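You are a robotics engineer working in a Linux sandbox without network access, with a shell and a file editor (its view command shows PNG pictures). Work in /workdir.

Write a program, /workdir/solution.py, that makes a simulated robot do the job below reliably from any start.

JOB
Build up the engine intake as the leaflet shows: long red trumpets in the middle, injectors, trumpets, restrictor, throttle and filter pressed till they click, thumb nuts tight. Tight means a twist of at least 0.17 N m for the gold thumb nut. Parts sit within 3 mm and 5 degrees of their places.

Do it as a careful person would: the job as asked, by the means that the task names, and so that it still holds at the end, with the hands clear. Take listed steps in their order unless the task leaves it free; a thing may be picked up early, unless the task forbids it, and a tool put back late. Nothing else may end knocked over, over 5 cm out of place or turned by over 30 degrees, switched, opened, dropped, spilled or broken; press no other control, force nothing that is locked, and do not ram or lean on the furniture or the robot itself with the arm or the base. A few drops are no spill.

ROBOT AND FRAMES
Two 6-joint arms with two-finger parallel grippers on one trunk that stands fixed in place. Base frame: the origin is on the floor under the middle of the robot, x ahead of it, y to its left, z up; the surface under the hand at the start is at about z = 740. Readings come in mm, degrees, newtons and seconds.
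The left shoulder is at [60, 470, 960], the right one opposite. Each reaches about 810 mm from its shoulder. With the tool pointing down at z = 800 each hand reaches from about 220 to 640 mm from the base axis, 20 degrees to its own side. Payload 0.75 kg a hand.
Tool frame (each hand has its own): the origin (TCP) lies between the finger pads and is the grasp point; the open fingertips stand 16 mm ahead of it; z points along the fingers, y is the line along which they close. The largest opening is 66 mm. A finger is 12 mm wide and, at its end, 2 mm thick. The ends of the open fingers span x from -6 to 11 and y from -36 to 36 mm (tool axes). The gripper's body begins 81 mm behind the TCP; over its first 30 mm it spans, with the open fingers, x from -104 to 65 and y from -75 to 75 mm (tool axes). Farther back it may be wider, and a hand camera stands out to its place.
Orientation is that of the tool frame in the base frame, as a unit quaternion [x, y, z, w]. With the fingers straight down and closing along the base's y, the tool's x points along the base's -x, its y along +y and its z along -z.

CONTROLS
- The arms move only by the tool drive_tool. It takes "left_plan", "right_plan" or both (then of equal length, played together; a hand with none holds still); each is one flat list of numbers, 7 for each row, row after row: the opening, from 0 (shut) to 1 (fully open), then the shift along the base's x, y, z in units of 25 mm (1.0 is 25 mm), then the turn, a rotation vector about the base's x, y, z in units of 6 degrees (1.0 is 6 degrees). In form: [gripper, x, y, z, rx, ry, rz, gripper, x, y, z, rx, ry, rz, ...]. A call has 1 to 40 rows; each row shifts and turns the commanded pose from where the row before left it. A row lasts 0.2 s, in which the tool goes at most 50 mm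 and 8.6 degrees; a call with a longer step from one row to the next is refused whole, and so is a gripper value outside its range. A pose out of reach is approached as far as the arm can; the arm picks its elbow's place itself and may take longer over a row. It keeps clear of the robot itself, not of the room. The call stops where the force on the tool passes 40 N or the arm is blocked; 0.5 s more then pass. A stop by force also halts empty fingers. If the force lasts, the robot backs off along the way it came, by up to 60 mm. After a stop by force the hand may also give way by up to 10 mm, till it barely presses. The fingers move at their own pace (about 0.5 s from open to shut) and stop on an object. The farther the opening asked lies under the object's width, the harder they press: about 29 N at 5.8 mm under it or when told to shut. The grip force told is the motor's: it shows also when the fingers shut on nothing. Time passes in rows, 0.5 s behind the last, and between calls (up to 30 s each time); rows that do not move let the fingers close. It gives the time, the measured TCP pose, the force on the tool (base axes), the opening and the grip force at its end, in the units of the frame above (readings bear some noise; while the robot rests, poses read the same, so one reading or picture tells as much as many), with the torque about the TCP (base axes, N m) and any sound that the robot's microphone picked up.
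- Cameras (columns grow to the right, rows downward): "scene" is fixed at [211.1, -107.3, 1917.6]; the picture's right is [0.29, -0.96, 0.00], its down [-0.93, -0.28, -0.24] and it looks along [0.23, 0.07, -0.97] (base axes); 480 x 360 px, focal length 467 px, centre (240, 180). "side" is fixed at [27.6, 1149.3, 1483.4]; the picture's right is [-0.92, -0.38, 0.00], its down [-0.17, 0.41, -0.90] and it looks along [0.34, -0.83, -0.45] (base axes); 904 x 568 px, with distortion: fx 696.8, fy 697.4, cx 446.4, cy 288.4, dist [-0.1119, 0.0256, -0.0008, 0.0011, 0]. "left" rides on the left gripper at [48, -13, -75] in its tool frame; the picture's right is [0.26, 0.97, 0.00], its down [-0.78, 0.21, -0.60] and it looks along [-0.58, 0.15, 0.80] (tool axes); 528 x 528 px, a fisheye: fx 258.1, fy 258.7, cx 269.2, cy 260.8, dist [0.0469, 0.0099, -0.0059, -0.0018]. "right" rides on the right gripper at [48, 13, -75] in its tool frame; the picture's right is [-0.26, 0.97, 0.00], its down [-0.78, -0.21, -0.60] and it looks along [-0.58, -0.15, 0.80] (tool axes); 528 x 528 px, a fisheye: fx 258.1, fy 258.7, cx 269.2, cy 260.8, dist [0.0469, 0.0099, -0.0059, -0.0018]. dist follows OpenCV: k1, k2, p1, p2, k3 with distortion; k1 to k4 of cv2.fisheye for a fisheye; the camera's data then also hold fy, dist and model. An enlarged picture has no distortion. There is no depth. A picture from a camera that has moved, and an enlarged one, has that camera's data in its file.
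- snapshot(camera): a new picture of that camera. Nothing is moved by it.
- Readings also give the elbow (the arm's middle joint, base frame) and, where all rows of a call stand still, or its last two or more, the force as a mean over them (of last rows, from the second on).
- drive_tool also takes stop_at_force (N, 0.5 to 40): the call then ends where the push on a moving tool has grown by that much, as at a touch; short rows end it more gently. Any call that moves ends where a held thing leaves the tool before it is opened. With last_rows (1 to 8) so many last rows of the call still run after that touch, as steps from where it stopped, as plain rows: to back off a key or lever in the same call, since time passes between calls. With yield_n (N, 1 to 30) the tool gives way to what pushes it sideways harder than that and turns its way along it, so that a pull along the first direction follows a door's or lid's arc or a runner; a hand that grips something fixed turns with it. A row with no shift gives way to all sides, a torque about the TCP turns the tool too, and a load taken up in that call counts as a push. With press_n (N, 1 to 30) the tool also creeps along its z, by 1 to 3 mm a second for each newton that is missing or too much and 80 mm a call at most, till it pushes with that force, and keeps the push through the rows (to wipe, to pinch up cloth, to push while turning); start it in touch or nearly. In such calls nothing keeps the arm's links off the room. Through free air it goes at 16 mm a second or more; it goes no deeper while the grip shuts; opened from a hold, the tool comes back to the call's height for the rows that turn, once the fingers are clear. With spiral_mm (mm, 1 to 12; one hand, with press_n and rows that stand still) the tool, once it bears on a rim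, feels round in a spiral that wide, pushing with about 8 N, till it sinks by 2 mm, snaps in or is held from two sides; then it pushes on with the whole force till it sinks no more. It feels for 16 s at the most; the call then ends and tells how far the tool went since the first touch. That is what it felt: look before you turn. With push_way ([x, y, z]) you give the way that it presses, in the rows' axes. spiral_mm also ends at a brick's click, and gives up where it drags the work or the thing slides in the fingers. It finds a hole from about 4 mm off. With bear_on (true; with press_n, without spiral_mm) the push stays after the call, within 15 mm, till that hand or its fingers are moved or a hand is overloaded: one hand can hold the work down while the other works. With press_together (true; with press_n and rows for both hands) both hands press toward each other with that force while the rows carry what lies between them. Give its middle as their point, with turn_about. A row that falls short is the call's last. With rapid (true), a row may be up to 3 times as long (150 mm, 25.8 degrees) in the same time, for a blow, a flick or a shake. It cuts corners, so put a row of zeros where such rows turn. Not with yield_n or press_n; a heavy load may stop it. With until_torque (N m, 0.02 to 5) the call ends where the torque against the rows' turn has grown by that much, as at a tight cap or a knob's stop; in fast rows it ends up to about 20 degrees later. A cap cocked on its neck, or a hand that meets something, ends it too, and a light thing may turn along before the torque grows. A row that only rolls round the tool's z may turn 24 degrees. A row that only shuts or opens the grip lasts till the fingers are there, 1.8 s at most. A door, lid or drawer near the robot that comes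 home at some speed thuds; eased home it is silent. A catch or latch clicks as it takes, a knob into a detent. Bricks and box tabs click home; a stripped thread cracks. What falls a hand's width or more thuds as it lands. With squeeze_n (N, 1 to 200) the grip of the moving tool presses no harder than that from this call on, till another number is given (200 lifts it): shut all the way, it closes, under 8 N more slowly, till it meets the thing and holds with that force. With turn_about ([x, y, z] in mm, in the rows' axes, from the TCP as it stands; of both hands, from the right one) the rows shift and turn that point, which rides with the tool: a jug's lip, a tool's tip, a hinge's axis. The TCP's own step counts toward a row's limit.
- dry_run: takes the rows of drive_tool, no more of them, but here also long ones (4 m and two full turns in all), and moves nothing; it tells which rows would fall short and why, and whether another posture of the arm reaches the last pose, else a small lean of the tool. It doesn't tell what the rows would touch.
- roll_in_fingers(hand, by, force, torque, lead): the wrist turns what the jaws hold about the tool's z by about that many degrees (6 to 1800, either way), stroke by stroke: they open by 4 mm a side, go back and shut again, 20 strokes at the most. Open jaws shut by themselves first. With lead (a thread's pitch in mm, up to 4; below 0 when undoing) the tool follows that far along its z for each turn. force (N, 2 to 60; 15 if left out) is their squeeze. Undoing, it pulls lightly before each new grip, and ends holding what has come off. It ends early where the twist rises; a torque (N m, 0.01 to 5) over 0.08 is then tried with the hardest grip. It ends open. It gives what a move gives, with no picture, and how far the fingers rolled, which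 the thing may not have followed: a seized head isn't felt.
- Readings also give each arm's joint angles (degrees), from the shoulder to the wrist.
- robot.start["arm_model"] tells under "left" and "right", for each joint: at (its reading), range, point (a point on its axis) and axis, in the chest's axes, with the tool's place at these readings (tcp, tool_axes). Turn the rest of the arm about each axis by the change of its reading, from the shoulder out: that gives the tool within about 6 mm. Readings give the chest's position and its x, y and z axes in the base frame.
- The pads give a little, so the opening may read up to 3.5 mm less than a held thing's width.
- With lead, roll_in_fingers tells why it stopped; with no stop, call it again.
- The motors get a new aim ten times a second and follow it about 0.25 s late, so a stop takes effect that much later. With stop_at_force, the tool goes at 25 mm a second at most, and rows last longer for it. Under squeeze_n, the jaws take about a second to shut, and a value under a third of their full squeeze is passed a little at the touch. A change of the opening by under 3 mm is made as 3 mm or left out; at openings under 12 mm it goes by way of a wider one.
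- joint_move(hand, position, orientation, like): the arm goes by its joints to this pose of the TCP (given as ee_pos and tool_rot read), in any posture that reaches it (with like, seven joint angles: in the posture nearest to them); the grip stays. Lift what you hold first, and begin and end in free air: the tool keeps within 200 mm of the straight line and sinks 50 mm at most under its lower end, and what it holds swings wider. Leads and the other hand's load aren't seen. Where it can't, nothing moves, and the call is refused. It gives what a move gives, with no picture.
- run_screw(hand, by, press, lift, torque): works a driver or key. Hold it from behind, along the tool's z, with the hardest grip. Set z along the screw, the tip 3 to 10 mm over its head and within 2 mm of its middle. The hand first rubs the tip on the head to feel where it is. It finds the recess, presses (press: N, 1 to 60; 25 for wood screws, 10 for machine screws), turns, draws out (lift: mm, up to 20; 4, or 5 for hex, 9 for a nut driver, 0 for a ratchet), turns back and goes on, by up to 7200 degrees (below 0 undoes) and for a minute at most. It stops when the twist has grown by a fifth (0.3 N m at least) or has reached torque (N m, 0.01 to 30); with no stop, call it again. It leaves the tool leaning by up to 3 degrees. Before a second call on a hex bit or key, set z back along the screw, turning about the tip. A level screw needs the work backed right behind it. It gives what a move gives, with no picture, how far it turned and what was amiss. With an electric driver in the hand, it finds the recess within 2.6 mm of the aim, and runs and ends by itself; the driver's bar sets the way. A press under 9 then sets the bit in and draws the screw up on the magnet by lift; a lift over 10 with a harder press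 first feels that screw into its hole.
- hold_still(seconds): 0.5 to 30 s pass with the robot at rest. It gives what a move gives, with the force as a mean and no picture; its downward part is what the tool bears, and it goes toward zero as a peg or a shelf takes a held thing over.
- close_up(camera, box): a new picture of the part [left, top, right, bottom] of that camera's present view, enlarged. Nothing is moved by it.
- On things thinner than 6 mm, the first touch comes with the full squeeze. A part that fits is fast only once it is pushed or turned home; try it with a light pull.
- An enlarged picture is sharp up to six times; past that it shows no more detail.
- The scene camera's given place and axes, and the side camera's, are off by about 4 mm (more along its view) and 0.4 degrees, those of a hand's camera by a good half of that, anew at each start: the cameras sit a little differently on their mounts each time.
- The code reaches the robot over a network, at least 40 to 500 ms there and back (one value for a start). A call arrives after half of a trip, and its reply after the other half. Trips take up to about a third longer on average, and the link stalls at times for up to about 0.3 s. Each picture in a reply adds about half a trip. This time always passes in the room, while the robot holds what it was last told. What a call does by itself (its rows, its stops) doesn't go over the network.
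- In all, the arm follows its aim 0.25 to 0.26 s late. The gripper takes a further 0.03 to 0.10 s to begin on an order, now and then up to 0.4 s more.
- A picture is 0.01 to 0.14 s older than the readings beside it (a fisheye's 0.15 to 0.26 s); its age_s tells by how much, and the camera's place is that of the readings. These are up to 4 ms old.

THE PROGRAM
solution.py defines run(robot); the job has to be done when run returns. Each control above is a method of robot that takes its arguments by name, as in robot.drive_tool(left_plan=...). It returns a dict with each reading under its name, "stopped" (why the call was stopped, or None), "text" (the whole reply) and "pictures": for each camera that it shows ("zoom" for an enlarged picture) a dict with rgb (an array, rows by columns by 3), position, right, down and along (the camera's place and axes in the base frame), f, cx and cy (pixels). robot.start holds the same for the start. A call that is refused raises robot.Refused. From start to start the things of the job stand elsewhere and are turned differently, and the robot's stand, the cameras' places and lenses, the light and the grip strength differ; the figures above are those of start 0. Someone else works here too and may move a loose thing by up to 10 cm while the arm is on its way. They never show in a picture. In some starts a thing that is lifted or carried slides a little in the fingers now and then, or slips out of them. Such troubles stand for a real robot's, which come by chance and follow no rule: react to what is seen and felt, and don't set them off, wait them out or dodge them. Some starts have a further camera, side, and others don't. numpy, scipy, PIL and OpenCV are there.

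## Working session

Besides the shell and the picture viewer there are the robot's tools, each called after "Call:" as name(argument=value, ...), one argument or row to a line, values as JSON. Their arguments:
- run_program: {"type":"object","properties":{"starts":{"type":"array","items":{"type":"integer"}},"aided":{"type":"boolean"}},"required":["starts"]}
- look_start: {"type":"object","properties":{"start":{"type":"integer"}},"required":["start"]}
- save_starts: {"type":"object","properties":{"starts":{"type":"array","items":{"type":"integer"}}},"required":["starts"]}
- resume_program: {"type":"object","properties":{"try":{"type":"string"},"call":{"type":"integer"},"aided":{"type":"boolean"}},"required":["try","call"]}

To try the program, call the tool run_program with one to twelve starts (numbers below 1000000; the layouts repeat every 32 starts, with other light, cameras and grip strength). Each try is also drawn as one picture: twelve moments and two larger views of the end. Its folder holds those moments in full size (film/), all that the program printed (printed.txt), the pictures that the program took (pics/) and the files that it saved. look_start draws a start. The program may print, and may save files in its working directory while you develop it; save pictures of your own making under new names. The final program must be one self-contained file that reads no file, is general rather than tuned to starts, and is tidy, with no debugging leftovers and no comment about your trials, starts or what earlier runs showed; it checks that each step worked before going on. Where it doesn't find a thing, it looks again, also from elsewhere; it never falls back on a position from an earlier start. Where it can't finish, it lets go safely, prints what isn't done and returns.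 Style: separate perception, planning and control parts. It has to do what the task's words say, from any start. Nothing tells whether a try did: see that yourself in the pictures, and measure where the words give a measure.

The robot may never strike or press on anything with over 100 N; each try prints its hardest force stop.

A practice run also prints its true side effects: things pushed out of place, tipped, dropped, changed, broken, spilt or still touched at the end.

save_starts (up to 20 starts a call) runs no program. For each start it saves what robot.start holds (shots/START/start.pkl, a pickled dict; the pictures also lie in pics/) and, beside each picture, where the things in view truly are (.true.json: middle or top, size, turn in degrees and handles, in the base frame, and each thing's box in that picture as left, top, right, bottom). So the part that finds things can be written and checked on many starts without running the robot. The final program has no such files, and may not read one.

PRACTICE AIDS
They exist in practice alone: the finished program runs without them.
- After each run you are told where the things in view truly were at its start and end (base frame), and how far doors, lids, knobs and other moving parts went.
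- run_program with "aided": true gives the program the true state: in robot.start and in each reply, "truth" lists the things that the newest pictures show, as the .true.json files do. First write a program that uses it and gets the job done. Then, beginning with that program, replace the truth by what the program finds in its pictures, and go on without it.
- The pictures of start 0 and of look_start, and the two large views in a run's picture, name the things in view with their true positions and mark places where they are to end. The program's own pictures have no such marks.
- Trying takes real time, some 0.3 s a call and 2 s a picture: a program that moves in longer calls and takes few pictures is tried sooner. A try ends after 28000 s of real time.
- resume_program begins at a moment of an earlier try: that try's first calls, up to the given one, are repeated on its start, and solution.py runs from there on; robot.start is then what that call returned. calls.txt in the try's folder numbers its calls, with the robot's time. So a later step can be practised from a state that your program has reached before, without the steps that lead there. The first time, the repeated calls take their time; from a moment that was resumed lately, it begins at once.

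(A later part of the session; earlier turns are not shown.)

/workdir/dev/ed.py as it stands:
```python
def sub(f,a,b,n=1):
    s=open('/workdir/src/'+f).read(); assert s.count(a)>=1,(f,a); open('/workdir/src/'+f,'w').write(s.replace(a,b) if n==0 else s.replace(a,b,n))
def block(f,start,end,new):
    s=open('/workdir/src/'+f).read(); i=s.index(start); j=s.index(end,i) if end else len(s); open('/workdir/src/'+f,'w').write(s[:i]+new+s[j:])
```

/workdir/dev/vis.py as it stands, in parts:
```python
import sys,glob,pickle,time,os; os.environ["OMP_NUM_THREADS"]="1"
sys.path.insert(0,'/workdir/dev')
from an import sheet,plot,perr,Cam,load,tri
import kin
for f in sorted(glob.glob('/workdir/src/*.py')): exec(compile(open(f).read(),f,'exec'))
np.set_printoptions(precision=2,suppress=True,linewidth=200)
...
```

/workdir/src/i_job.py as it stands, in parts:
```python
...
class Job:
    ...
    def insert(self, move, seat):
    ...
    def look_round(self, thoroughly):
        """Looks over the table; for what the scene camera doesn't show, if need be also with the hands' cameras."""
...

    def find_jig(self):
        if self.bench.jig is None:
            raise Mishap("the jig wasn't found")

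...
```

```bash
cd /workdir && cat > tmp/e.py <<'EOF'
import sys,glob; sys.path.insert(0,'/workdir/dev')
from ed import *
f='i_job.py'
sub(f,'''    def find_jig(self):
        if self.bench.jig is None:''','''    def find_jig(self):
        self.look_round(thoroughly=False)
        if self.bench.jig is None:''')
for k,p in enumerate(sorted(glob.glob('/workdir/src/*.py'))):
    s=open(p).read().strip('\n')+'\n'
    open(p,'w').write(('\n\n' if k else '')+s)
EOF
python tmp/e.py && ./mk.sh && python -m pyflakes solution.py 2>&1 | head; awk 'length>130' solution.py | wc -l;  awk 'length>140 {print FNR": "length}' solution.py; python - <<'EOF'
import re,ast
s=open('/workdir/solution.py').read()
print(len(re.findall(r'\n\n\n\n',s)))
t=ast.parse(s); names=set()
for n in ast.walk(t):
    if isinstance(n,(ast.FunctionDef,ast.ClassDef)): names.add(n.name)
    if isinstance(n,ast.Name) and isinstance(n.ctx,ast.Store): names.add(n.id)
    if isinstance(n,ast.Attribute) and isinstance(n.ctx,ast.Store): names.add(n.attr)
print([n for n in names if len(re.findall(r'\b%s\b'%re.escape(n),s))<2])
loads={n.attr for n in ast.walk(t) if isinstance(n,ast.Attribute) and isinstance(n.ctx,ast.Load)}
print({n.attr for n in ast.walk(t) if isinstance(n,ast.Attribute) and isinstance(n.ctx,ast.Store)}-loads)
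EOF
grep -n "^# [A-Z].*" solution.py | head -40
```

```text
python3.13: No module named pyflakes
15
362: 143
902: 141
0
[]
{'force', 'moment'}
24:# Geometry
128:# Shapes
442:# The robot's build
529:# Perception: pictures and the fitting of shapes to their edges
793:# Perception: the table as the scene camera shows it
940:# Planning
947:# The least and the most lean of the tool, and the most that its heading differs from the arm's own.
993:# Grips with which a thing is stood up or taken out of a tight spot, but not fitted.
1295:# Control: one arm
1550:# Perception: what is where
1710:# The job
1712:# Where a hand looks at the jig from: x and y (toward its own side) from the jig, height, heading
1716:# Where a hand looks over the table from: x, y (toward its own side) and heading (outward).
1719:# The hardest press on a part (N) and how far it may be askew for it (degrees), one try after the other.
1721:# Where a load is aimed, one try after the other: ahead and to the left, as the hand faces. How far
```

```bash
cd /workdir && git mv 2>/dev/null; mv src/h_bench.py src/ee_bench.py && LC_ALL=C ls src && grep -n "\.count\b" src/*.py | grep -v "kind.count" ; awk 'length>124 {print FILENAME":"FNR": "$0}' src/*.py
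```

```text
a_head.py
b_solids.py
c_things.py
cc_robot.py
d_vision.py
e_survey.py
ee_bench.py
f_plan.py
g_arm.py
i_job.py
src/c_things.py:10:        self.name, self.solids, self.count = name, solids, count
src/d_vision.py:97:        self.T, self.support, self.count, self.info, self.twist = T, support, count, info, twist
src/c_things.py:62:     Round([(4.2, 0), (4.9, 0.9), (4.9, 11), (7.7, 11), (7.7, 23), (8, 23), (8, 40), (5.6, 44.5), (4.9, 44.5), (4.9, 51.3), (3.4, 52.8)],
src/c_things.py:68:     Round(cylinder(9, 0, 46), [(4.2, 0), (3.25, 1), (3.25, 45), (4.2, 46)], [(9, 45.3), (3.25, 45), (4.2, 46), (9, 0.7), (4.2, 0), (3.25, 1)]),
src/c_things.py:82:     Round([(23.1, 62), (23.1, 75), (21.9, 76)], [(18.2, 62), (18.2, 75), (19.2, 76)], [(23.1, 75), (21.9, 76), (18.2, 75), (23.1, 63)]),
src/cc_robot.py:17:     return pose(R, (waist @ rot_y(q[1] + ELBOW_OFFSET))[:, 2] * UPPER_ARM + forearm[:, 2] * FOREARM + R[:, 2] * WRIST_TO_TCP)
src/cc_robot.py:21:     """The joint angles for a tool pose, or a row of them, seen from the shoulder; the arm is straight if that is too far."""
src/d_vision.py:21:         return cls(picture["rgb"], pose(axes, picture["position"]), (picture["f"], picture.get("fy", picture["f"])), centre, fisheye)
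src/d_vision.py:234:             edges[k] = (view.sampled(view.field(1.5), uv) @ (normals[:, 0] - 1j * normals[:, 1]) ** 2).real / np.sqrt(len(uv))
src/e_survey.py:78:         slide = lambda image, stencil: cv2.filter2D(np.float32(image), -1, np.float32(stencil), borderType=cv2.BORDER_CONSTANT)
src/e_survey.py:105:         _, _, sizes, middles = cv2.connectedComponentsWithStats(cv2.morphologyEx(shown, cv2.MORPH_OPEN, np.ones((3, 3), np.uint8)))
src/e_survey.py:113:         postures = [pose(rot_z(yaw)) @ kind.lying for yaw in np.arange(0, 360, 20) * DEG] + [kind.flipped] * (kind not in (PILLAR, INJECTOR))
src/e_survey.py:133:             if len(found) < count and trust(fit) > 0.3 and all(length(thing.middle - other.middle) > 1.5 * kind.high[0] for other in found):
src/e_survey.py:146:         fit = EdgeFitter(view, LEAFLET.solids, jig.T @ pose(p=(150, 0, 0)), spread((35, 35, 0.5), (0, 0, 7)), keep=shown).run(6)
src/ee_bench.py:40:         area = whole.project(np.array([(x, y, TABLE_Z) for x in np.arange(220, 800, 20) for y in np.arange(-540, 541, 20)], float))
src/ee_bench.py:92:         view, q = arm.look(thing.middle, length(kind.high - kind.low) / 2 + margin) if around is None else arm.look(around, margin)
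src/ee_bench.py:106:             guesses = [thing.T] if kind is PILLAR or kind is INJECTOR and standing(thing.T) else [thing.T, thing.T @ kind.flipped]
src/ee_bench.py:154:             if fit.support > SEEN and length(off[:2, 3]) < 3.5 and off[2, 3] < part.seat.rest + 3.5 and tilt_of(off) < 4 * DEG:
src/f_plan.py:128:     costs = (askew / (60 * DEG)) ** 2 + ((lean - 22 * DEG) / (22 * DEG)) ** 2 + 3 * (lean > 57 * DEG) + (roll / (15 * DEG)) ** 2
src/f_plan.py:138:         room = np.min([clearance(balls, shifted(poses[possible], rise * UP), obstacles, 6.0) for rise in (0, 12, 25, 45)], 0)
src/f_plan.py:212:             poses = np.array([upright(x, y, TABLE_Z, yaw) @ posture for x in range(260, 560, 30) for y in range(-390, 391, 30)])
src/f_plan.py:223:             return [upright(*slot[:3, 3], yaw * DEG) for yaw in sorted(ALL_ROUND[::3], key=abs) for slot in free_slots(self.around(thing))]
src/f_plan.py:242:             if self.stances(arm, thing, grip, source, PICK_LIFT, limits, grip.roll)[1].min() < cheapest(options).cost - RELAY_COST:
src/f_plan.py:262:         """A pose for the hand's load and one for the tool: where it came from or, if it has shifted too much for that, elsewhere."""
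src/f_plan.py:266:         for goal in itertools.chain([thing.move.origin], *(self.resting_places(thing, (arm,), posture) for posture in postures)):
src/f_plan.py:330:     costs = np.array([stance_costs(arm, poses, press, obstacles, PICK_LIFT, USUAL) + 2 * (arm is not part.move.arm) for arm in arms])
src/i_job.py:17: AIMS = ((-0.5, 0.2), (-1.2, 0.2), (0.2, 0.2), (-2, 0.2), (-1, 1.1), (-1, -0.7), (1, 0.2), (0, 1.1), (0, -0.7), (-2, 1.1), (-2, -0.7))
src/i_job.py:264:         candidates = candidates or [thing for thing in loose if apply(thing.T, skin(thing.kind))[:, 2].min() > TABLE_Z + 11] or loose
```

```bash
cd /workdir; ls; cat mk.sh; wc -l src/*.py
```

```text
dev
mk.sh
pics
runs
shots
solution.py
src
src_v1
src_v2
src_v3
src_v4
src_v5
src_v6
src_v7
start0
tmp
#!/bin/bash
cd /workdir; export LC_ALL=C
if [ -z "$1" ]; then cat src/*.py > solution.py; else cat src/*.py dev/hooks.py dev/xlib.py dev/$1.py > solution.py; fi
python -c "exec(open('/workdir/solution.py').read())"
   124 src/a_head.py
   170 src/b_solids.py
   144 src/c_things.py
    87 src/cc_robot.py
   264 src/d_vision.py
   147 src/e_survey.py
   160 src/ee_bench.py
   355 src/f_plan.py
   255 src/g_arm.py
   388 src/i_job.py
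  2094 total
```

```bash
cd /workdir; cat src/a_head.py src/b_solids.py src/c_things.py src/cc_robot.py
```

```text
"""Builds up the engine intake on its jig with two soft arms.

The file has five parts: geometry, the shapes of the things, perception, planning and
control; the job itself comes last. Lengths are in mm and angles in radians unless a name
says otherwise. A pose is a 4 x 4 matrix.
"""
import itertools

import cv2
import numpy as np
from scipy.spatial import ConvexHull
from scipy.spatial.transform import Rotation


class Mishap(Exception):
    """Something that went wrong and may come right with a new look and a new try."""


class Trouble(Exception):
    """Something that keeps the job from going on."""


# ======================================================================================
# Geometry
# ======================================================================================
DEG = np.pi / 180
UP = np.array([0.0, 0.0, 1.0])


def rot_x(a):
    c, s = np.cos(a), np.sin(a)
    return np.array([[1, 0, 0], [0, c, -s], [0, s, c]])


def rot_y(a):
    c, s = np.cos(a), np.sin(a)
    return np.array([[c, 0, s], [0, 1, 0], [-s, 0, c]])


def rot_z(a):
    c, s = np.cos(a), np.sin(a)
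    return np.array([[c, -s, 0], [s, c, 0], [0, 0, 1]])


def rot_of(vector):
    return cv2.Rodrigues(np.asarray(vector, float))[0]


def rotvec(R):
    return Rotation.from_matrix(R).as_rotvec()


def pose(R=np.eye(3), p=(0, 0, 0)):
    T = np.eye(4)
    T[:3, :3], T[:3, 3] = R, p
    return T


def upright(x, y, z, yaw=0.0):
    return pose(rot_z(yaw), (x, y, z))


def spun(T, angle):
    """A pose turned about its own z axis."""
    return T @ pose(rot_z(angle))


def inv(T):
    return pose(T[:3, :3].T, -T[:3, :3].T @ T[:3, 3])


def apply(T, points):
    return np.asarray(points, float) @ T[:3, :3].T + T[:3, 3]


def shifted(T, by):
    return T + pose(p=by) - np.eye(4)


def nudge(twist):
    """The pose of a small shift (first three numbers) and turn (last three)."""
    return pose(rot_of(twist[3:]), twist[:3])


def twist_of(T):
    return np.r_[T[:3, 3], rotvec(T[:3, :3])]


def yaw_of(T):
    return np.arctan2(T[1, 0] - T[0, 1], T[0, 0] + T[1, 1])


def tilt_of(T):
    return np.arccos(np.clip(T[2, 2], -1, 1))


def standing(T):
    """Whether the z axis of a pose points more or less up."""
    return T[2, 2] > 0.7


def wrap(angle, period=2 * np.pi):
    return (angle + period / 2) % period - period / 2


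def length(v):
    return np.linalg.norm(v, axis=-1)


def spread(shift, turn_deg):
    """Six standard deviations from those of a shift (mm) and of a turn (degrees)."""
    return np.r_[np.broadcast_to(shift, 3), np.broadcast_to(turn_deg, 3) * DEG]


def apart(A, B, shift, turn_deg):
    """How far two poses are apart, in units of a shift (mm) and a turn (degrees)."""
    return length(twist_of(inv(A) @ B) / spread(shift, turn_deg))


def between(A, B, step, turn_step=7.5 * DEG):
    """Evenly spaced poses on the straight way from A to B, without A."""
    shift, turn = B[:3, 3] - A[:3, 3], rotvec(B[:3, :3] @ A[:3, :3].T)
    count = int(max(length(shift) / step, length(turn) / turn_step)) + 1
    return [pose(rot_of(turn * t) @ A[:3, :3], A[:3, 3] + shift * t) for t in np.arange(1, count + 1) / count]


# ======================================================================================
# Shapes
# ======================================================================================
def line_samples(a, b, step):
    a, b = np.asarray(a, float), np.asarray(b, float)
    n = max(1, int(length(b - a) / step))
    t = (np.arange(n) + 0.5) / n
    return a + t[:, None] * (b - a), np.tile((b - a) / length(b - a), (n, 1))


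def ring_samples(x, y, z, radius, step):
    n = max(12, int(2 * np.pi * radius / step))
    a = np.arange(n) * 2 * np.pi / n
    return (np.c_[x + radius * np.cos(a), y + radius * np.sin(a), np.full(n, z)],
            np.c_[-np.sin(a), np.cos(a), np.zeros(n)])


class Round:
    """A turned solid. Its outer wall and its bore are lists of (radius, height) going up;
    rings are its circular edges that show well."""

    def __init__(self, wall, bore=None, rings=(), at=(0, 0), outline=True):
        self.wall = np.array(wall, float)
        self.bore = None if bore is None else np.array(bore, float)
        self.rings, self.at, self.outline = rings, np.array(at, float), outline
        reach = self.wall[:, 0].max()
        self.low = np.r_[self.at - reach, self.wall[0, 1]]
        self.high = np.r_[self.at + reach, self.wall[-1, 1]]

    def distance(self, P):
        """Roughly how far points lie outside the solid (negative inside)."""
        r, z = length(P[..., :2] - self.at), P[..., 2]
        side = r - np.interp(z, self.wall[:, 1], self.wall[:, 0])
        if self.bore is not None:
            side = np.maximum(side, np.interp(z, self.bore[:, 1], self.bore[:, 0]) - r)
        return box_distance(side, np.maximum(self.low[2] - z, z - self.high[2]))

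    def edges(self, eye, step):
        found = [ring_samples(*self.at, z, r, step) for r, z in self.rings]
        away = eye[:2] - self.at
        for (r0, z0), (r1, z1) in zip(self.wall, self.wall[1:]) if self.outline else ():
            if z1 - z0 < 2:
                continue
            graze = (r0 + (r1 - r0) * (eye[2] - z0) / (z1 - z0)) / max(length(away), 1e-6)
            for sign in (-1, 1) if abs(graze) < 0.95 else ():
                a = np.arctan2(away[1], away[0]) + sign * np.arccos(graze)
                out = np.array([np.cos(a), np.sin(a)])
                found.append(line_samples([*(self.at + r0 * out), z0], [*(self.at + r1 * out), z1], step))
        return found


class Knurl(Round):
    """A round solid with a hole and a fluted rim; the flutes show only in a fine picture."""

    def __init__(self, radius, depth, flutes, hole, z0, z1):
        super().__init__(cylinder(radius, z0, z1), cylinder(hole, z0, z1), [(hole, z1)], outline=False)
        self.radius, self.depth, self.flutes = radius, depth, flutes

    def distance(self, P):
        return super().distance(P) + self.depth * (length(P[..., :2]) > self.radius / 2)

    def edges(self, eye, step):
        depth, count = (self.depth, 7 * self.flutes) if step < 1.4 else (0.0, int(2 * np.pi * self.radius / step))
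        a = np.linspace(0, 2 * np.pi, count, endpoint=False)
        rim = lambda a: (self.radius + depth * np.cos(self.flutes * a))[:, None] * np.c_[np.cos(a), np.sin(a)]
        along = np.c_[rim(a + 1e-3) - rim(a), np.zeros(len(a))]
        return super().edges(eye, step) + [(np.c_[rim(a), np.full(len(a), z)], along / length(along)[:, None])
                                           for z in self.wall[:, 1]]


class Slab:
    """A prism over a convex outline (counter-clockwise), with round holes (x, y, radius).
    levels are the heights at which the outline shows as an edge."""

    def __init__(self, outline, z0, z1, holes=(), levels=None, sparse=1.0):
        self.outline, self.holes, self.sparse = np.array(outline, float), holes, sparse
        self.levels = (z1,) if levels is None else levels
        along = np.roll(self.outline, -1, 0) - self.outline
        self.normals = np.c_[along[:, 1], -along[:, 0]] / length(along)[:, None]
        self.offsets = (self.normals * self.outline).sum(1)
        self.low, self.high = np.r_[self.outline.min(0), z0], np.r_[self.outline.max(0), z1]

    def distance(self, P):
        side = (P[..., :2] @ self.normals.T - self.offsets).max(-1)
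        for x, y, r in self.holes:
            side = np.maximum(side, r - length(P[..., :2] - (x, y)))
        return box_distance(side, np.maximum(self.low[2] - P[..., 2], P[..., 2] - self.high[2]))

    def edges(self, eye, step):
        found = [ring_samples(x, y, self.high[2], r, step) for x, y, r in self.holes]
        for z in self.levels:
            for a, b in zip(self.outline, np.roll(self.outline, -1, 0)):
                found.append(line_samples([*a, z], [*b, z], step * self.sparse))
        return found


class Hull:
    """The convex hull of corners; lines are the pairs of corners that show as edges."""

    def __init__(self, corners, lines=(), sparse=1.0):
        self.corners, self.lines, self.sparse = np.array(corners, float), lines, sparse
        self.planes = np.unique(ConvexHull(self.corners).equations.round(6), axis=0)
        self.low, self.high = self.corners.min(0), self.corners.max(0)

    def distance(self, P):
        return (P @ self.planes[:, :3].T + self.planes[:, 3]).max(-1)

    def edges(self, eye, step):
        return [line_samples(self.corners[a], self.corners[b], step * self.sparse) for a, b in self.lines]


class Laid:
    """A solid at a pose of its own within a thing; the pose may also squash it."""

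    def __init__(self, solid, T):
        self.solid, self.T, self.back = solid, T, np.linalg.inv(T)
        corners = apply(T, box_corners(solid))
        self.low, self.high = corners.min(0), corners.max(0)

    def distance(self, P):
        return self.solid.distance(apply(self.back, P))

    def edges(self, eye, step):
        return [(apply(self.T, points), tangents @ self.T[:3, :3].T)
                for points, tangents in self.solid.edges(apply(self.back, eye), step)]


def box_corners(solid):
    return list(itertools.product(*zip(solid.low, solid.high)))


def box_distance(a, b):
    return np.hypot(np.maximum(a, 0), np.maximum(b, 0)) + np.minimum(np.maximum(a, b), 0)


def rectangle(x0, x1, y0, y1):
    return [(x0, y0), (x1, y0), (x1, y1), (x0, y1)]


def clipped(half_x, half_y, cut_x, cut_y):
    """A rectangle about the origin with its corners cut off."""
    half = [(half_x, cut_y - half_y), (half_x, half_y - cut_y), (half_x - cut_x, half_y), (cut_x - half_x, half_y)]
    return half + [(-x, -y) for x, y in half]


def cylinder(radius, z0, z1):
    return [(radius, z0), (radius, z1)]


class Body:
    """Solids at a pose."""

    def __init__(self, solids, T):
        self.solids, self.T = solids, T

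    def distance(self, points, within):
        """How far points lie outside the body; `within` for all that lie farther."""
        P = apply(inv(self.T), points)
        least = np.full(P.shape[:-1], float(within))
        for solid in self.solids:
            near = ((P > solid.low - within) & (P < solid.high + within)).all(-1)
            if near.any():
                least[near] = np.minimum(least[near], solid.distance(P[near]))
        return least

    def corners(self):
        """For each solid, points whose convex hull covers it."""
        return [apply(self.T, s.corners if isinstance(s, Hull) else box_corners(s)) for s in self.solids]


class Kind:
    """What is known about a sort of thing. Its frame lies in the middle of its foot, turned as it
    is on the finished intake. period is the turn after which it looks the same (0 if round);
    face is the height of the edges that show best from above; paint, if it has a colour, is the
    range of its hue (degrees) and its least saturation. A soft kind is squashed by the fingers."""

    def __init__(self, name, solids, count, face, paint=None, period=0.0, soft=False):
        self.name, self.solids, self.count = name, solids, count
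        self.face, self.paint, self.period, self.soft = face, paint, period, soft
        self.low = np.min([s.low for s in solids], 0)
        self.high = np.max([s.high for s in solids], 0)
        self.height = self.high[2]
        self.middle = np.array([0, 0, self.height / 2])
        self.flipped = pose(rot_y(np.pi), 2 * self.middle)
        self.lying = self.on_its_side() if isinstance(solids[0], Round) else None

    def on_its_side(self):
        """The pose in which it lies over the origin with its top toward +x."""
        radii, heights = (self.solids[0].wall - (0, self.middle[2])).T
        level, slope = min(((radii * np.cos(a) - heights * np.sin(a)).max(), a) for a in np.arange(-15, 15, 0.5) * DEG)
        R = rot_y(np.pi / 2 - slope)
        return pose(R, level * UP - R @ self.middle)


def board(half_width, run, rise):
    corners = [(x, y, z) for x, z in ((0, 2), (run, rise), (run, 0)) for y in (-half_width, half_width)]
    return Hull(corners, [(0, 1), (0, 2), (1, 3), (2, 3)], sparse=2)


def trumpet(height):
    wall = [(18.3, 0), (18.3, 7.5), (21, 7.5), (21, 10.5), (19, 12.5), (19, height - 14), (21.5, height - 6),
            (26, height - 2), (26, height)]
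    bore = [(16, 0), (16, height - 14), (19.5, height - 4), (23.5, height)]
    return [Round(wall, bore, [(26, height - 0.5), (21, 7.5)])]


TABLE_Z = 740.0
CYLINDERS_Y = (-105, -35, 35, 105)
STUDS_Y = (-70, 70)
FRONT_X = -78.0
PLATE_Z, BOSS_Z, DECK_Z, FRONT_TIP_Z, REAR_TIP_Z = 13.9, 25.9, 55.9, 90.3, 130.3
FLUTE = 20 * DEG
RACK_SLOTS_Y, RACK_FLOOR_Z = (-82.5, -27.5, 27.5, 82.5), 6.5
THROTTLE_SHAFT = pose(rot_x(np.pi / 2), (0, 0, 19.4))

JIG = Kind("jig", [
    Slab(rectangle(-114, 50, -150, 150), 0, 7.4, levels=(), sparse=2),
    Slab(rectangle(-112.8, -99.2, -30, 30), 7, 8.2),
    Slab(rectangle(-94, 26, -128, 128), 7.4, PLATE_Z, sparse=2),
    Slab(clipped(44, 148, 5.3, 17.8), 47, DECK_Z, holes=[(0, y, 19) for y in CYLINDERS_Y], sparse=2),
    *[Round(cylinder(23, PLATE_Z, 47), cylinder(19, PLATE_Z, 47), at=(0, y), outline=False) for y in CYLINDERS_Y],
    *[Round([(11, PLATE_Z), (11, BOSS_Z - 1), (10, BOSS_Z)], [(5.3, PLATE_Z), (5.3, BOSS_Z - 0.8), (6, BOSS_Z)],
            [(11, PLATE_Z), (5.3, BOSS_Z - 0.8)], at=(FRONT_X, y)) for y in CYLINDERS_Y],
    *[Round(cylinder(2.85, PLATE_Z, FRONT_TIP_Z), at=(FRONT_X, y)) for y in STUDS_Y],
    *[Round(cylinder(2.85, DECK_Z, REAR_TIP_Z), at=(0, y)) for y in STUDS_Y],
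], 1, DECK_Z, period=2 * np.pi)
LEAFLET = Kind("leaflet", [board(210, 149, 259)], 1, 2, period=2 * np.pi)
RACK = Kind("rack", [Slab(rectangle(-20, 20, -105, 105), 0, 17, sparse=1.5)], 1, 17, (20, 50, 0.3), np.pi)
INJECTOR = Kind("injector", [
    Round([(4.2, 0), (4.9, 0.9), (4.9, 11), (7.7, 11), (7.7, 23), (8, 23), (8, 40), (5.6, 44.5), (4.9, 44.5), (4.9, 51.3), (3.4, 52.8)],
          rings=[(4.9, 0.9), (7.7, 11), (8, 23), (4.9, 51.3), (3.4, 52.8)]),
    Slab(rectangle(-15.4, -6, -6, 6), 29.4, 38, levels=(29.4,)),
    Laid(Slab(rectangle(30.3, 36.7, -4.3, 4.3), 0, 15.4), pose(rot_y(-np.pi / 2))),
], 4, 52.8, (105, 160, 0.42), 2 * np.pi)
PILLAR = Kind("pillar", [
    Round(cylinder(9, 0, 46), [(4.2, 0), (3.25, 1), (3.25, 45), (4.2, 46)], [(9, 45.3), (3.25, 45), (4.2, 46), (9, 0.7), (4.2, 0), (3.25, 1)]),
], 2, 45.3)
RAIL = Kind("fuel rail", [
    Slab(rectangle(-11, 11, -122, 122), 0, 18, holes=[(0, y, 3.5) for y in STUDS_Y], levels=(0, 18)),
    Slab(rectangle(-7, 7, -138, 138), 2, 16, levels=()),
], 1, 18, (250, 300, 0.35), np.pi)
NUT = Kind("thumb nut", [
    Knurl(11.1, 0.45, 18, 3.3, 3, 13),
    Round(cylinder(7, 0, 3), rings=[(7, 0), (3.3, 0)], outline=False),
], 4, 13, (34, 64, 0.5))
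SHORT = Kind("short trumpet", trumpet(36), 2, 36, (195, 240, 0.45))
LONG = Kind("long trumpet", trumpet(50), 2, 50, (-16, 12, 0.6))
COVER = Kind("plenum cover", [
    Slab(clipped(41, 145, 5.2, 17.4), 0, 62, holes=[(0, y, 3.7) for y in STUDS_Y], sparse=2),
    Round([(23.1, 62), (23.1, 75), (21.9, 76)], [(18.2, 62), (18.2, 75), (19.2, 76)], [(23.1, 75), (21.9, 76), (18.2, 75), (23.1, 63)]),
], 1, 62, period=np.pi)
RESTRICTOR = Kind("restrictor", [
    Round([(17.9, 0), (17.9, 9), (21.8, 9), (21.8, 13.8), (18.2, 15.5), (13.1, 35), (13.1, 41), (21.9, 47), (21.9, 59)],
          [(14, 0), (10, 40), (18, 50), (18, 58), (19.4, 59)], [(21.9, 59), (19.4, 59), (21.9, 47), (21.8, 9.5)]),
], 1, 59, (12, 34, 0.7))
THROTTLE = Kind("throttle", [
    Round([(17.9, 0), (17.9, 9), (22.9, 9), (22.9, 28.5), (22, 29.4), (17.9, 29.4), (17.9, 38.3), (17.2, 39)],
          cylinder(14.9, 0, 39), [(17.9, 38.3), (14.9, 38.4), (22.9, 28.5), (22.9, 9.8)]),
    Laid(Round(cylinder(8, 23, 27.1), rings=[(8, 23), (8, 27.1)]), THROTTLE_SHAFT),
    Laid(Round(cylinder(2.4, -25, 23), rings=[(2.4, -25)]), THROTTLE_SHAFT),
], 1, 39, period=2 * np.pi)
FILTER = Kind("air filter", [
    Round([(28.5, 0), (28.5, 12.1), (27.6, 12.1), (23.1, 51.3), (24.5, 51.3), (24.5, 60.4), (12, 62.3)],
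          rings=[(28.5, 0.5), (28.5, 12.1), (24.5, 51.3), (24.5, 60.4)]),
], 1, 60.4, soft=True)
STAND = Kind("room that the arms leave round their stand", [Slab(rectangle(-300, 182, -700, 700), 0, 105)], 1, 105)


class Thing(Body):
    """A thing in the room. One that is astray may have fallen and hasn't been seen from close by since.
    Once it is set on the jig it has a seat, and `move` is the transfer that brought it there."""

    def __init__(self, kind, T, astray=False):
        super().__init__(kind.solids, T)
        self.kind, self.astray = kind, astray
        self.seat, self.move, self.clicked = None, None, False

    @property
    def middle(self):
        return apply(self.T, self.kind.middle)

    def coincides(self, other):
        return other.kind is self.kind and length(self.middle - other.middle) < 10 and self.T[:3, 2] @ other.T[:3, 2] > 0.9


def free_slots(things):
    """The poses for injectors in the slots of the rack that are empty."""
    slots = [rack.T @ pose(p=(0, y, RACK_FLOOR_Z)) for rack in things if rack.kind is RACK for y in RACK_SLOTS_Y]
    injectors = [thing for thing in things if thing.kind is INJECTOR]
    return [slot for slot in slots if all(length(thing.middle - apply(slot, INJECTOR.middle)) > 20 for thing in injectors)]


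class Seat:
    """Where a part belongs on the jig. It first meets what takes it `depth` above that, and comes to
    `rest` above it till it is pressed or screwed home. host is the kind that takes it, if not the jig."""

    def __init__(self, kind, x, y, z, depth, rest=0.0, host=None):
        self.kind, self.T, self.depth, self.rest, self.host = kind, pose(p=(x, y, z)), depth, rest, host


LEAFLET_STEPS = (
    ("injectors", [Seat(INJECTOR, FRONT_X, y, 15.5, 10.5, 1.5) for y in CYLINDERS_Y]),
    ("rail pillars", [Seat(PILLAR, FRONT_X, y, PLATE_Z, FRONT_TIP_Z - PLATE_Z) for y in STUDS_Y]),
    ("fuel rail", [Seat(RAIL, FRONT_X, 0, 60, FRONT_TIP_Z - 60)]),
    ("nuts on the rail", [Seat(NUT, FRONT_X, y, 78, FRONT_TIP_Z - 78, 6.3) for y in STUDS_Y]),
    ("trumpets", [Seat(LONG if abs(y) < 70 else SHORT, 0, y, 48, 8, 1.5) for y in CYLINDERS_Y]),
    ("plenum cover", [Seat(COVER, 0, 0, DECK_Z, REAR_TIP_Z - DECK_Z)]),
    ("nuts on the cover", [Seat(NUT, 0, y, 118, REAR_TIP_Z - 118, 6.3) for y in STUDS_Y]),
    ("restrictor", [Seat(RESTRICTOR, 0, 0, 123, 9, 1.5, COVER)]),
    ("throttle", [Seat(THROTTLE, 0, 0, 173, 9, 1.5, RESTRICTOR)]),
    ("air filter", [Seat(FILTER, 0, 0, 202.8, 9, 1.2, THROTTLE)]),
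)


# ======================================================================================
# The robot's build
# ======================================================================================
UPPER_ARM, ELBOW_OFFSET, FOREARM, WRIST_TO_TCP = 305.94, 11.31 * DEG, 300.0, 199.7
FULL_OPENING = 66.0
PINCH = np.array([2.0, 0.0, 10.0])   # the point between the fingertips that holds a thing
TIP = np.array([7.5, 0.0, 15.5])     # the point between the fingertips that presses on a thing


def tool_pose(q):
    """The tool's pose, seen from the shoulder, at the six joint angles."""
    waist = rot_z(q[0])
    forearm = waist @ rot_y(q[1] + q[2])
    R = forearm @ rot_z(q[3]) @ rot_y(q[4]) @ rot_z(q[5])
    return pose(R, (waist @ rot_y(q[1] + ELBOW_OFFSET))[:, 2] * UPPER_ARM + forearm[:, 2] * FOREARM + R[:, 2] * WRIST_TO_TCP)


def joint_angles(T):
    """The joint angles for a tool pose, or a row of them, seen from the shoulder; the arm is straight if that is too far."""
    x, y, z = (T[..., :3, 3] - T[..., :3, 2] * WRIST_TO_TCP).T
    bend = np.arccos(np.clip((x * x + y * y + z * z - UPPER_ARM ** 2 - FOREARM ** 2) / (2 * UPPER_ARM * FOREARM), -1, 1))
    waist = np.arctan2(y, x)
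    pitch = np.arctan2(np.hypot(x, y), z) - np.arctan2(FOREARM * np.sin(bend), UPPER_ARM + FOREARM * np.cos(bend))
    M = Rotation.from_euler("ZY", np.stack([waist, pitch + bend], -1)).inv().as_matrix() @ T[..., :3, :3]
    return np.stack([waist, pitch - ELBOW_OFFSET, bend + ELBOW_OFFSET, np.arctan2(M[..., 1, 2], M[..., 0, 2]),
                     np.arccos(np.clip(M[..., 2, 2], -1, 1)), np.arctan2(M[..., 2, 1], -M[..., 2, 0])], -1)


def hand_turn(heading, roll, lean):
    """The orientation of a tool whose fingers lean from straight down toward a heading, and whose jaws
    are rolled out of level; for arrays of angles, an array of orientations."""
    angles = np.stack(np.broadcast_arrays(heading, roll, np.pi - lean), -1)
    return Rotation.from_euler("ZXY", angles.reshape(-1, 3)).as_matrix().reshape(*angles.shape, 3)


def hand_pose(point, heading, lean):
    """The pose of a tool with level jaws that pinches at a point."""
    R = hand_turn(heading, 0, lean)
    return pose(R, point - R @ PINCH)


def heading_of(T):
    return np.arctan2(-T[..., 0, 1], T[..., 1, 1])


def roll_of(T):
    return np.arcsin(np.clip(T[..., 2, 1], -1, 1))


def lean_of(T):
    return np.arctan2(-T[..., 2, 0], -T[..., 2, 2])


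def lined_up(in_tool):
    """The pose of a thing in the tool frame once the jaws have squared its axis to themselves."""
    hinge = np.cross((0, 1, 0), in_tool[:3, 2])
    R = rot_of(hinge / length(hinge) * np.arcsin(in_tool[1, 2]))
    return pose(R, PINCH - R @ PINCH) @ in_tool


def finger_section(back):
    """A finger's extent in x, and in y from its pad, `back` mm behind its tip."""
    return (np.interp(back, (0, 68, 88), (-3.5, -29, -21)), np.interp(back, (0, 68, 88), (7.5, 27, 21)),
            0.1 * back, min(2 + 0.5 * back, 28))


def fingers(T, opening):
    """The two fingers of a tool at T as a body."""
    corners = np.array([(x, y + opening / 2, 16.0 - back) for back in (0, 52, 68, 88)
                        for x in finger_section(back)[:2] for y in finger_section(back)[2:]])
    return Body([Hull(corners), Hull(corners * (1, -1, 1))], T)


def hand_balls(opening, camera):
    """Balls (x, y, z, radius) in the tool frame that cover the hand."""
    balls = []
    for back in (1, 3, 5.5, 8.5, 12, 16, 21, 27, 34, 42, 52, 64, 78):
        x0, x1, y0, y1 = finger_section(back)
        r = (y1 - y0) / 2
        for x in np.linspace(x0 + 0.8 * r, x1 - 0.8 * r, 5):
            balls += [(x, side * (opening / 2 + y0 + r), 16 - back, r) for side in (-1, 1)]
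    balls += [(x, y, -87, 16) for x in (-8, 8) for y in np.linspace(-64, 64, 11)]
    balls += [(x, 0, z, 30) for x, z in ((-12, -115), (-5, -145), (0, -175), (0, -205))]
    balls += [(x, y, z, 17) for x, z in ((-50, -122), (-72, -120), (-95, -110), (-98, -122)) for y in (-9, 9)]
    return np.array(balls + [(*(camera + (4.6, 0, -6.4)), 14), (32, camera[1], -85, 8)])
```

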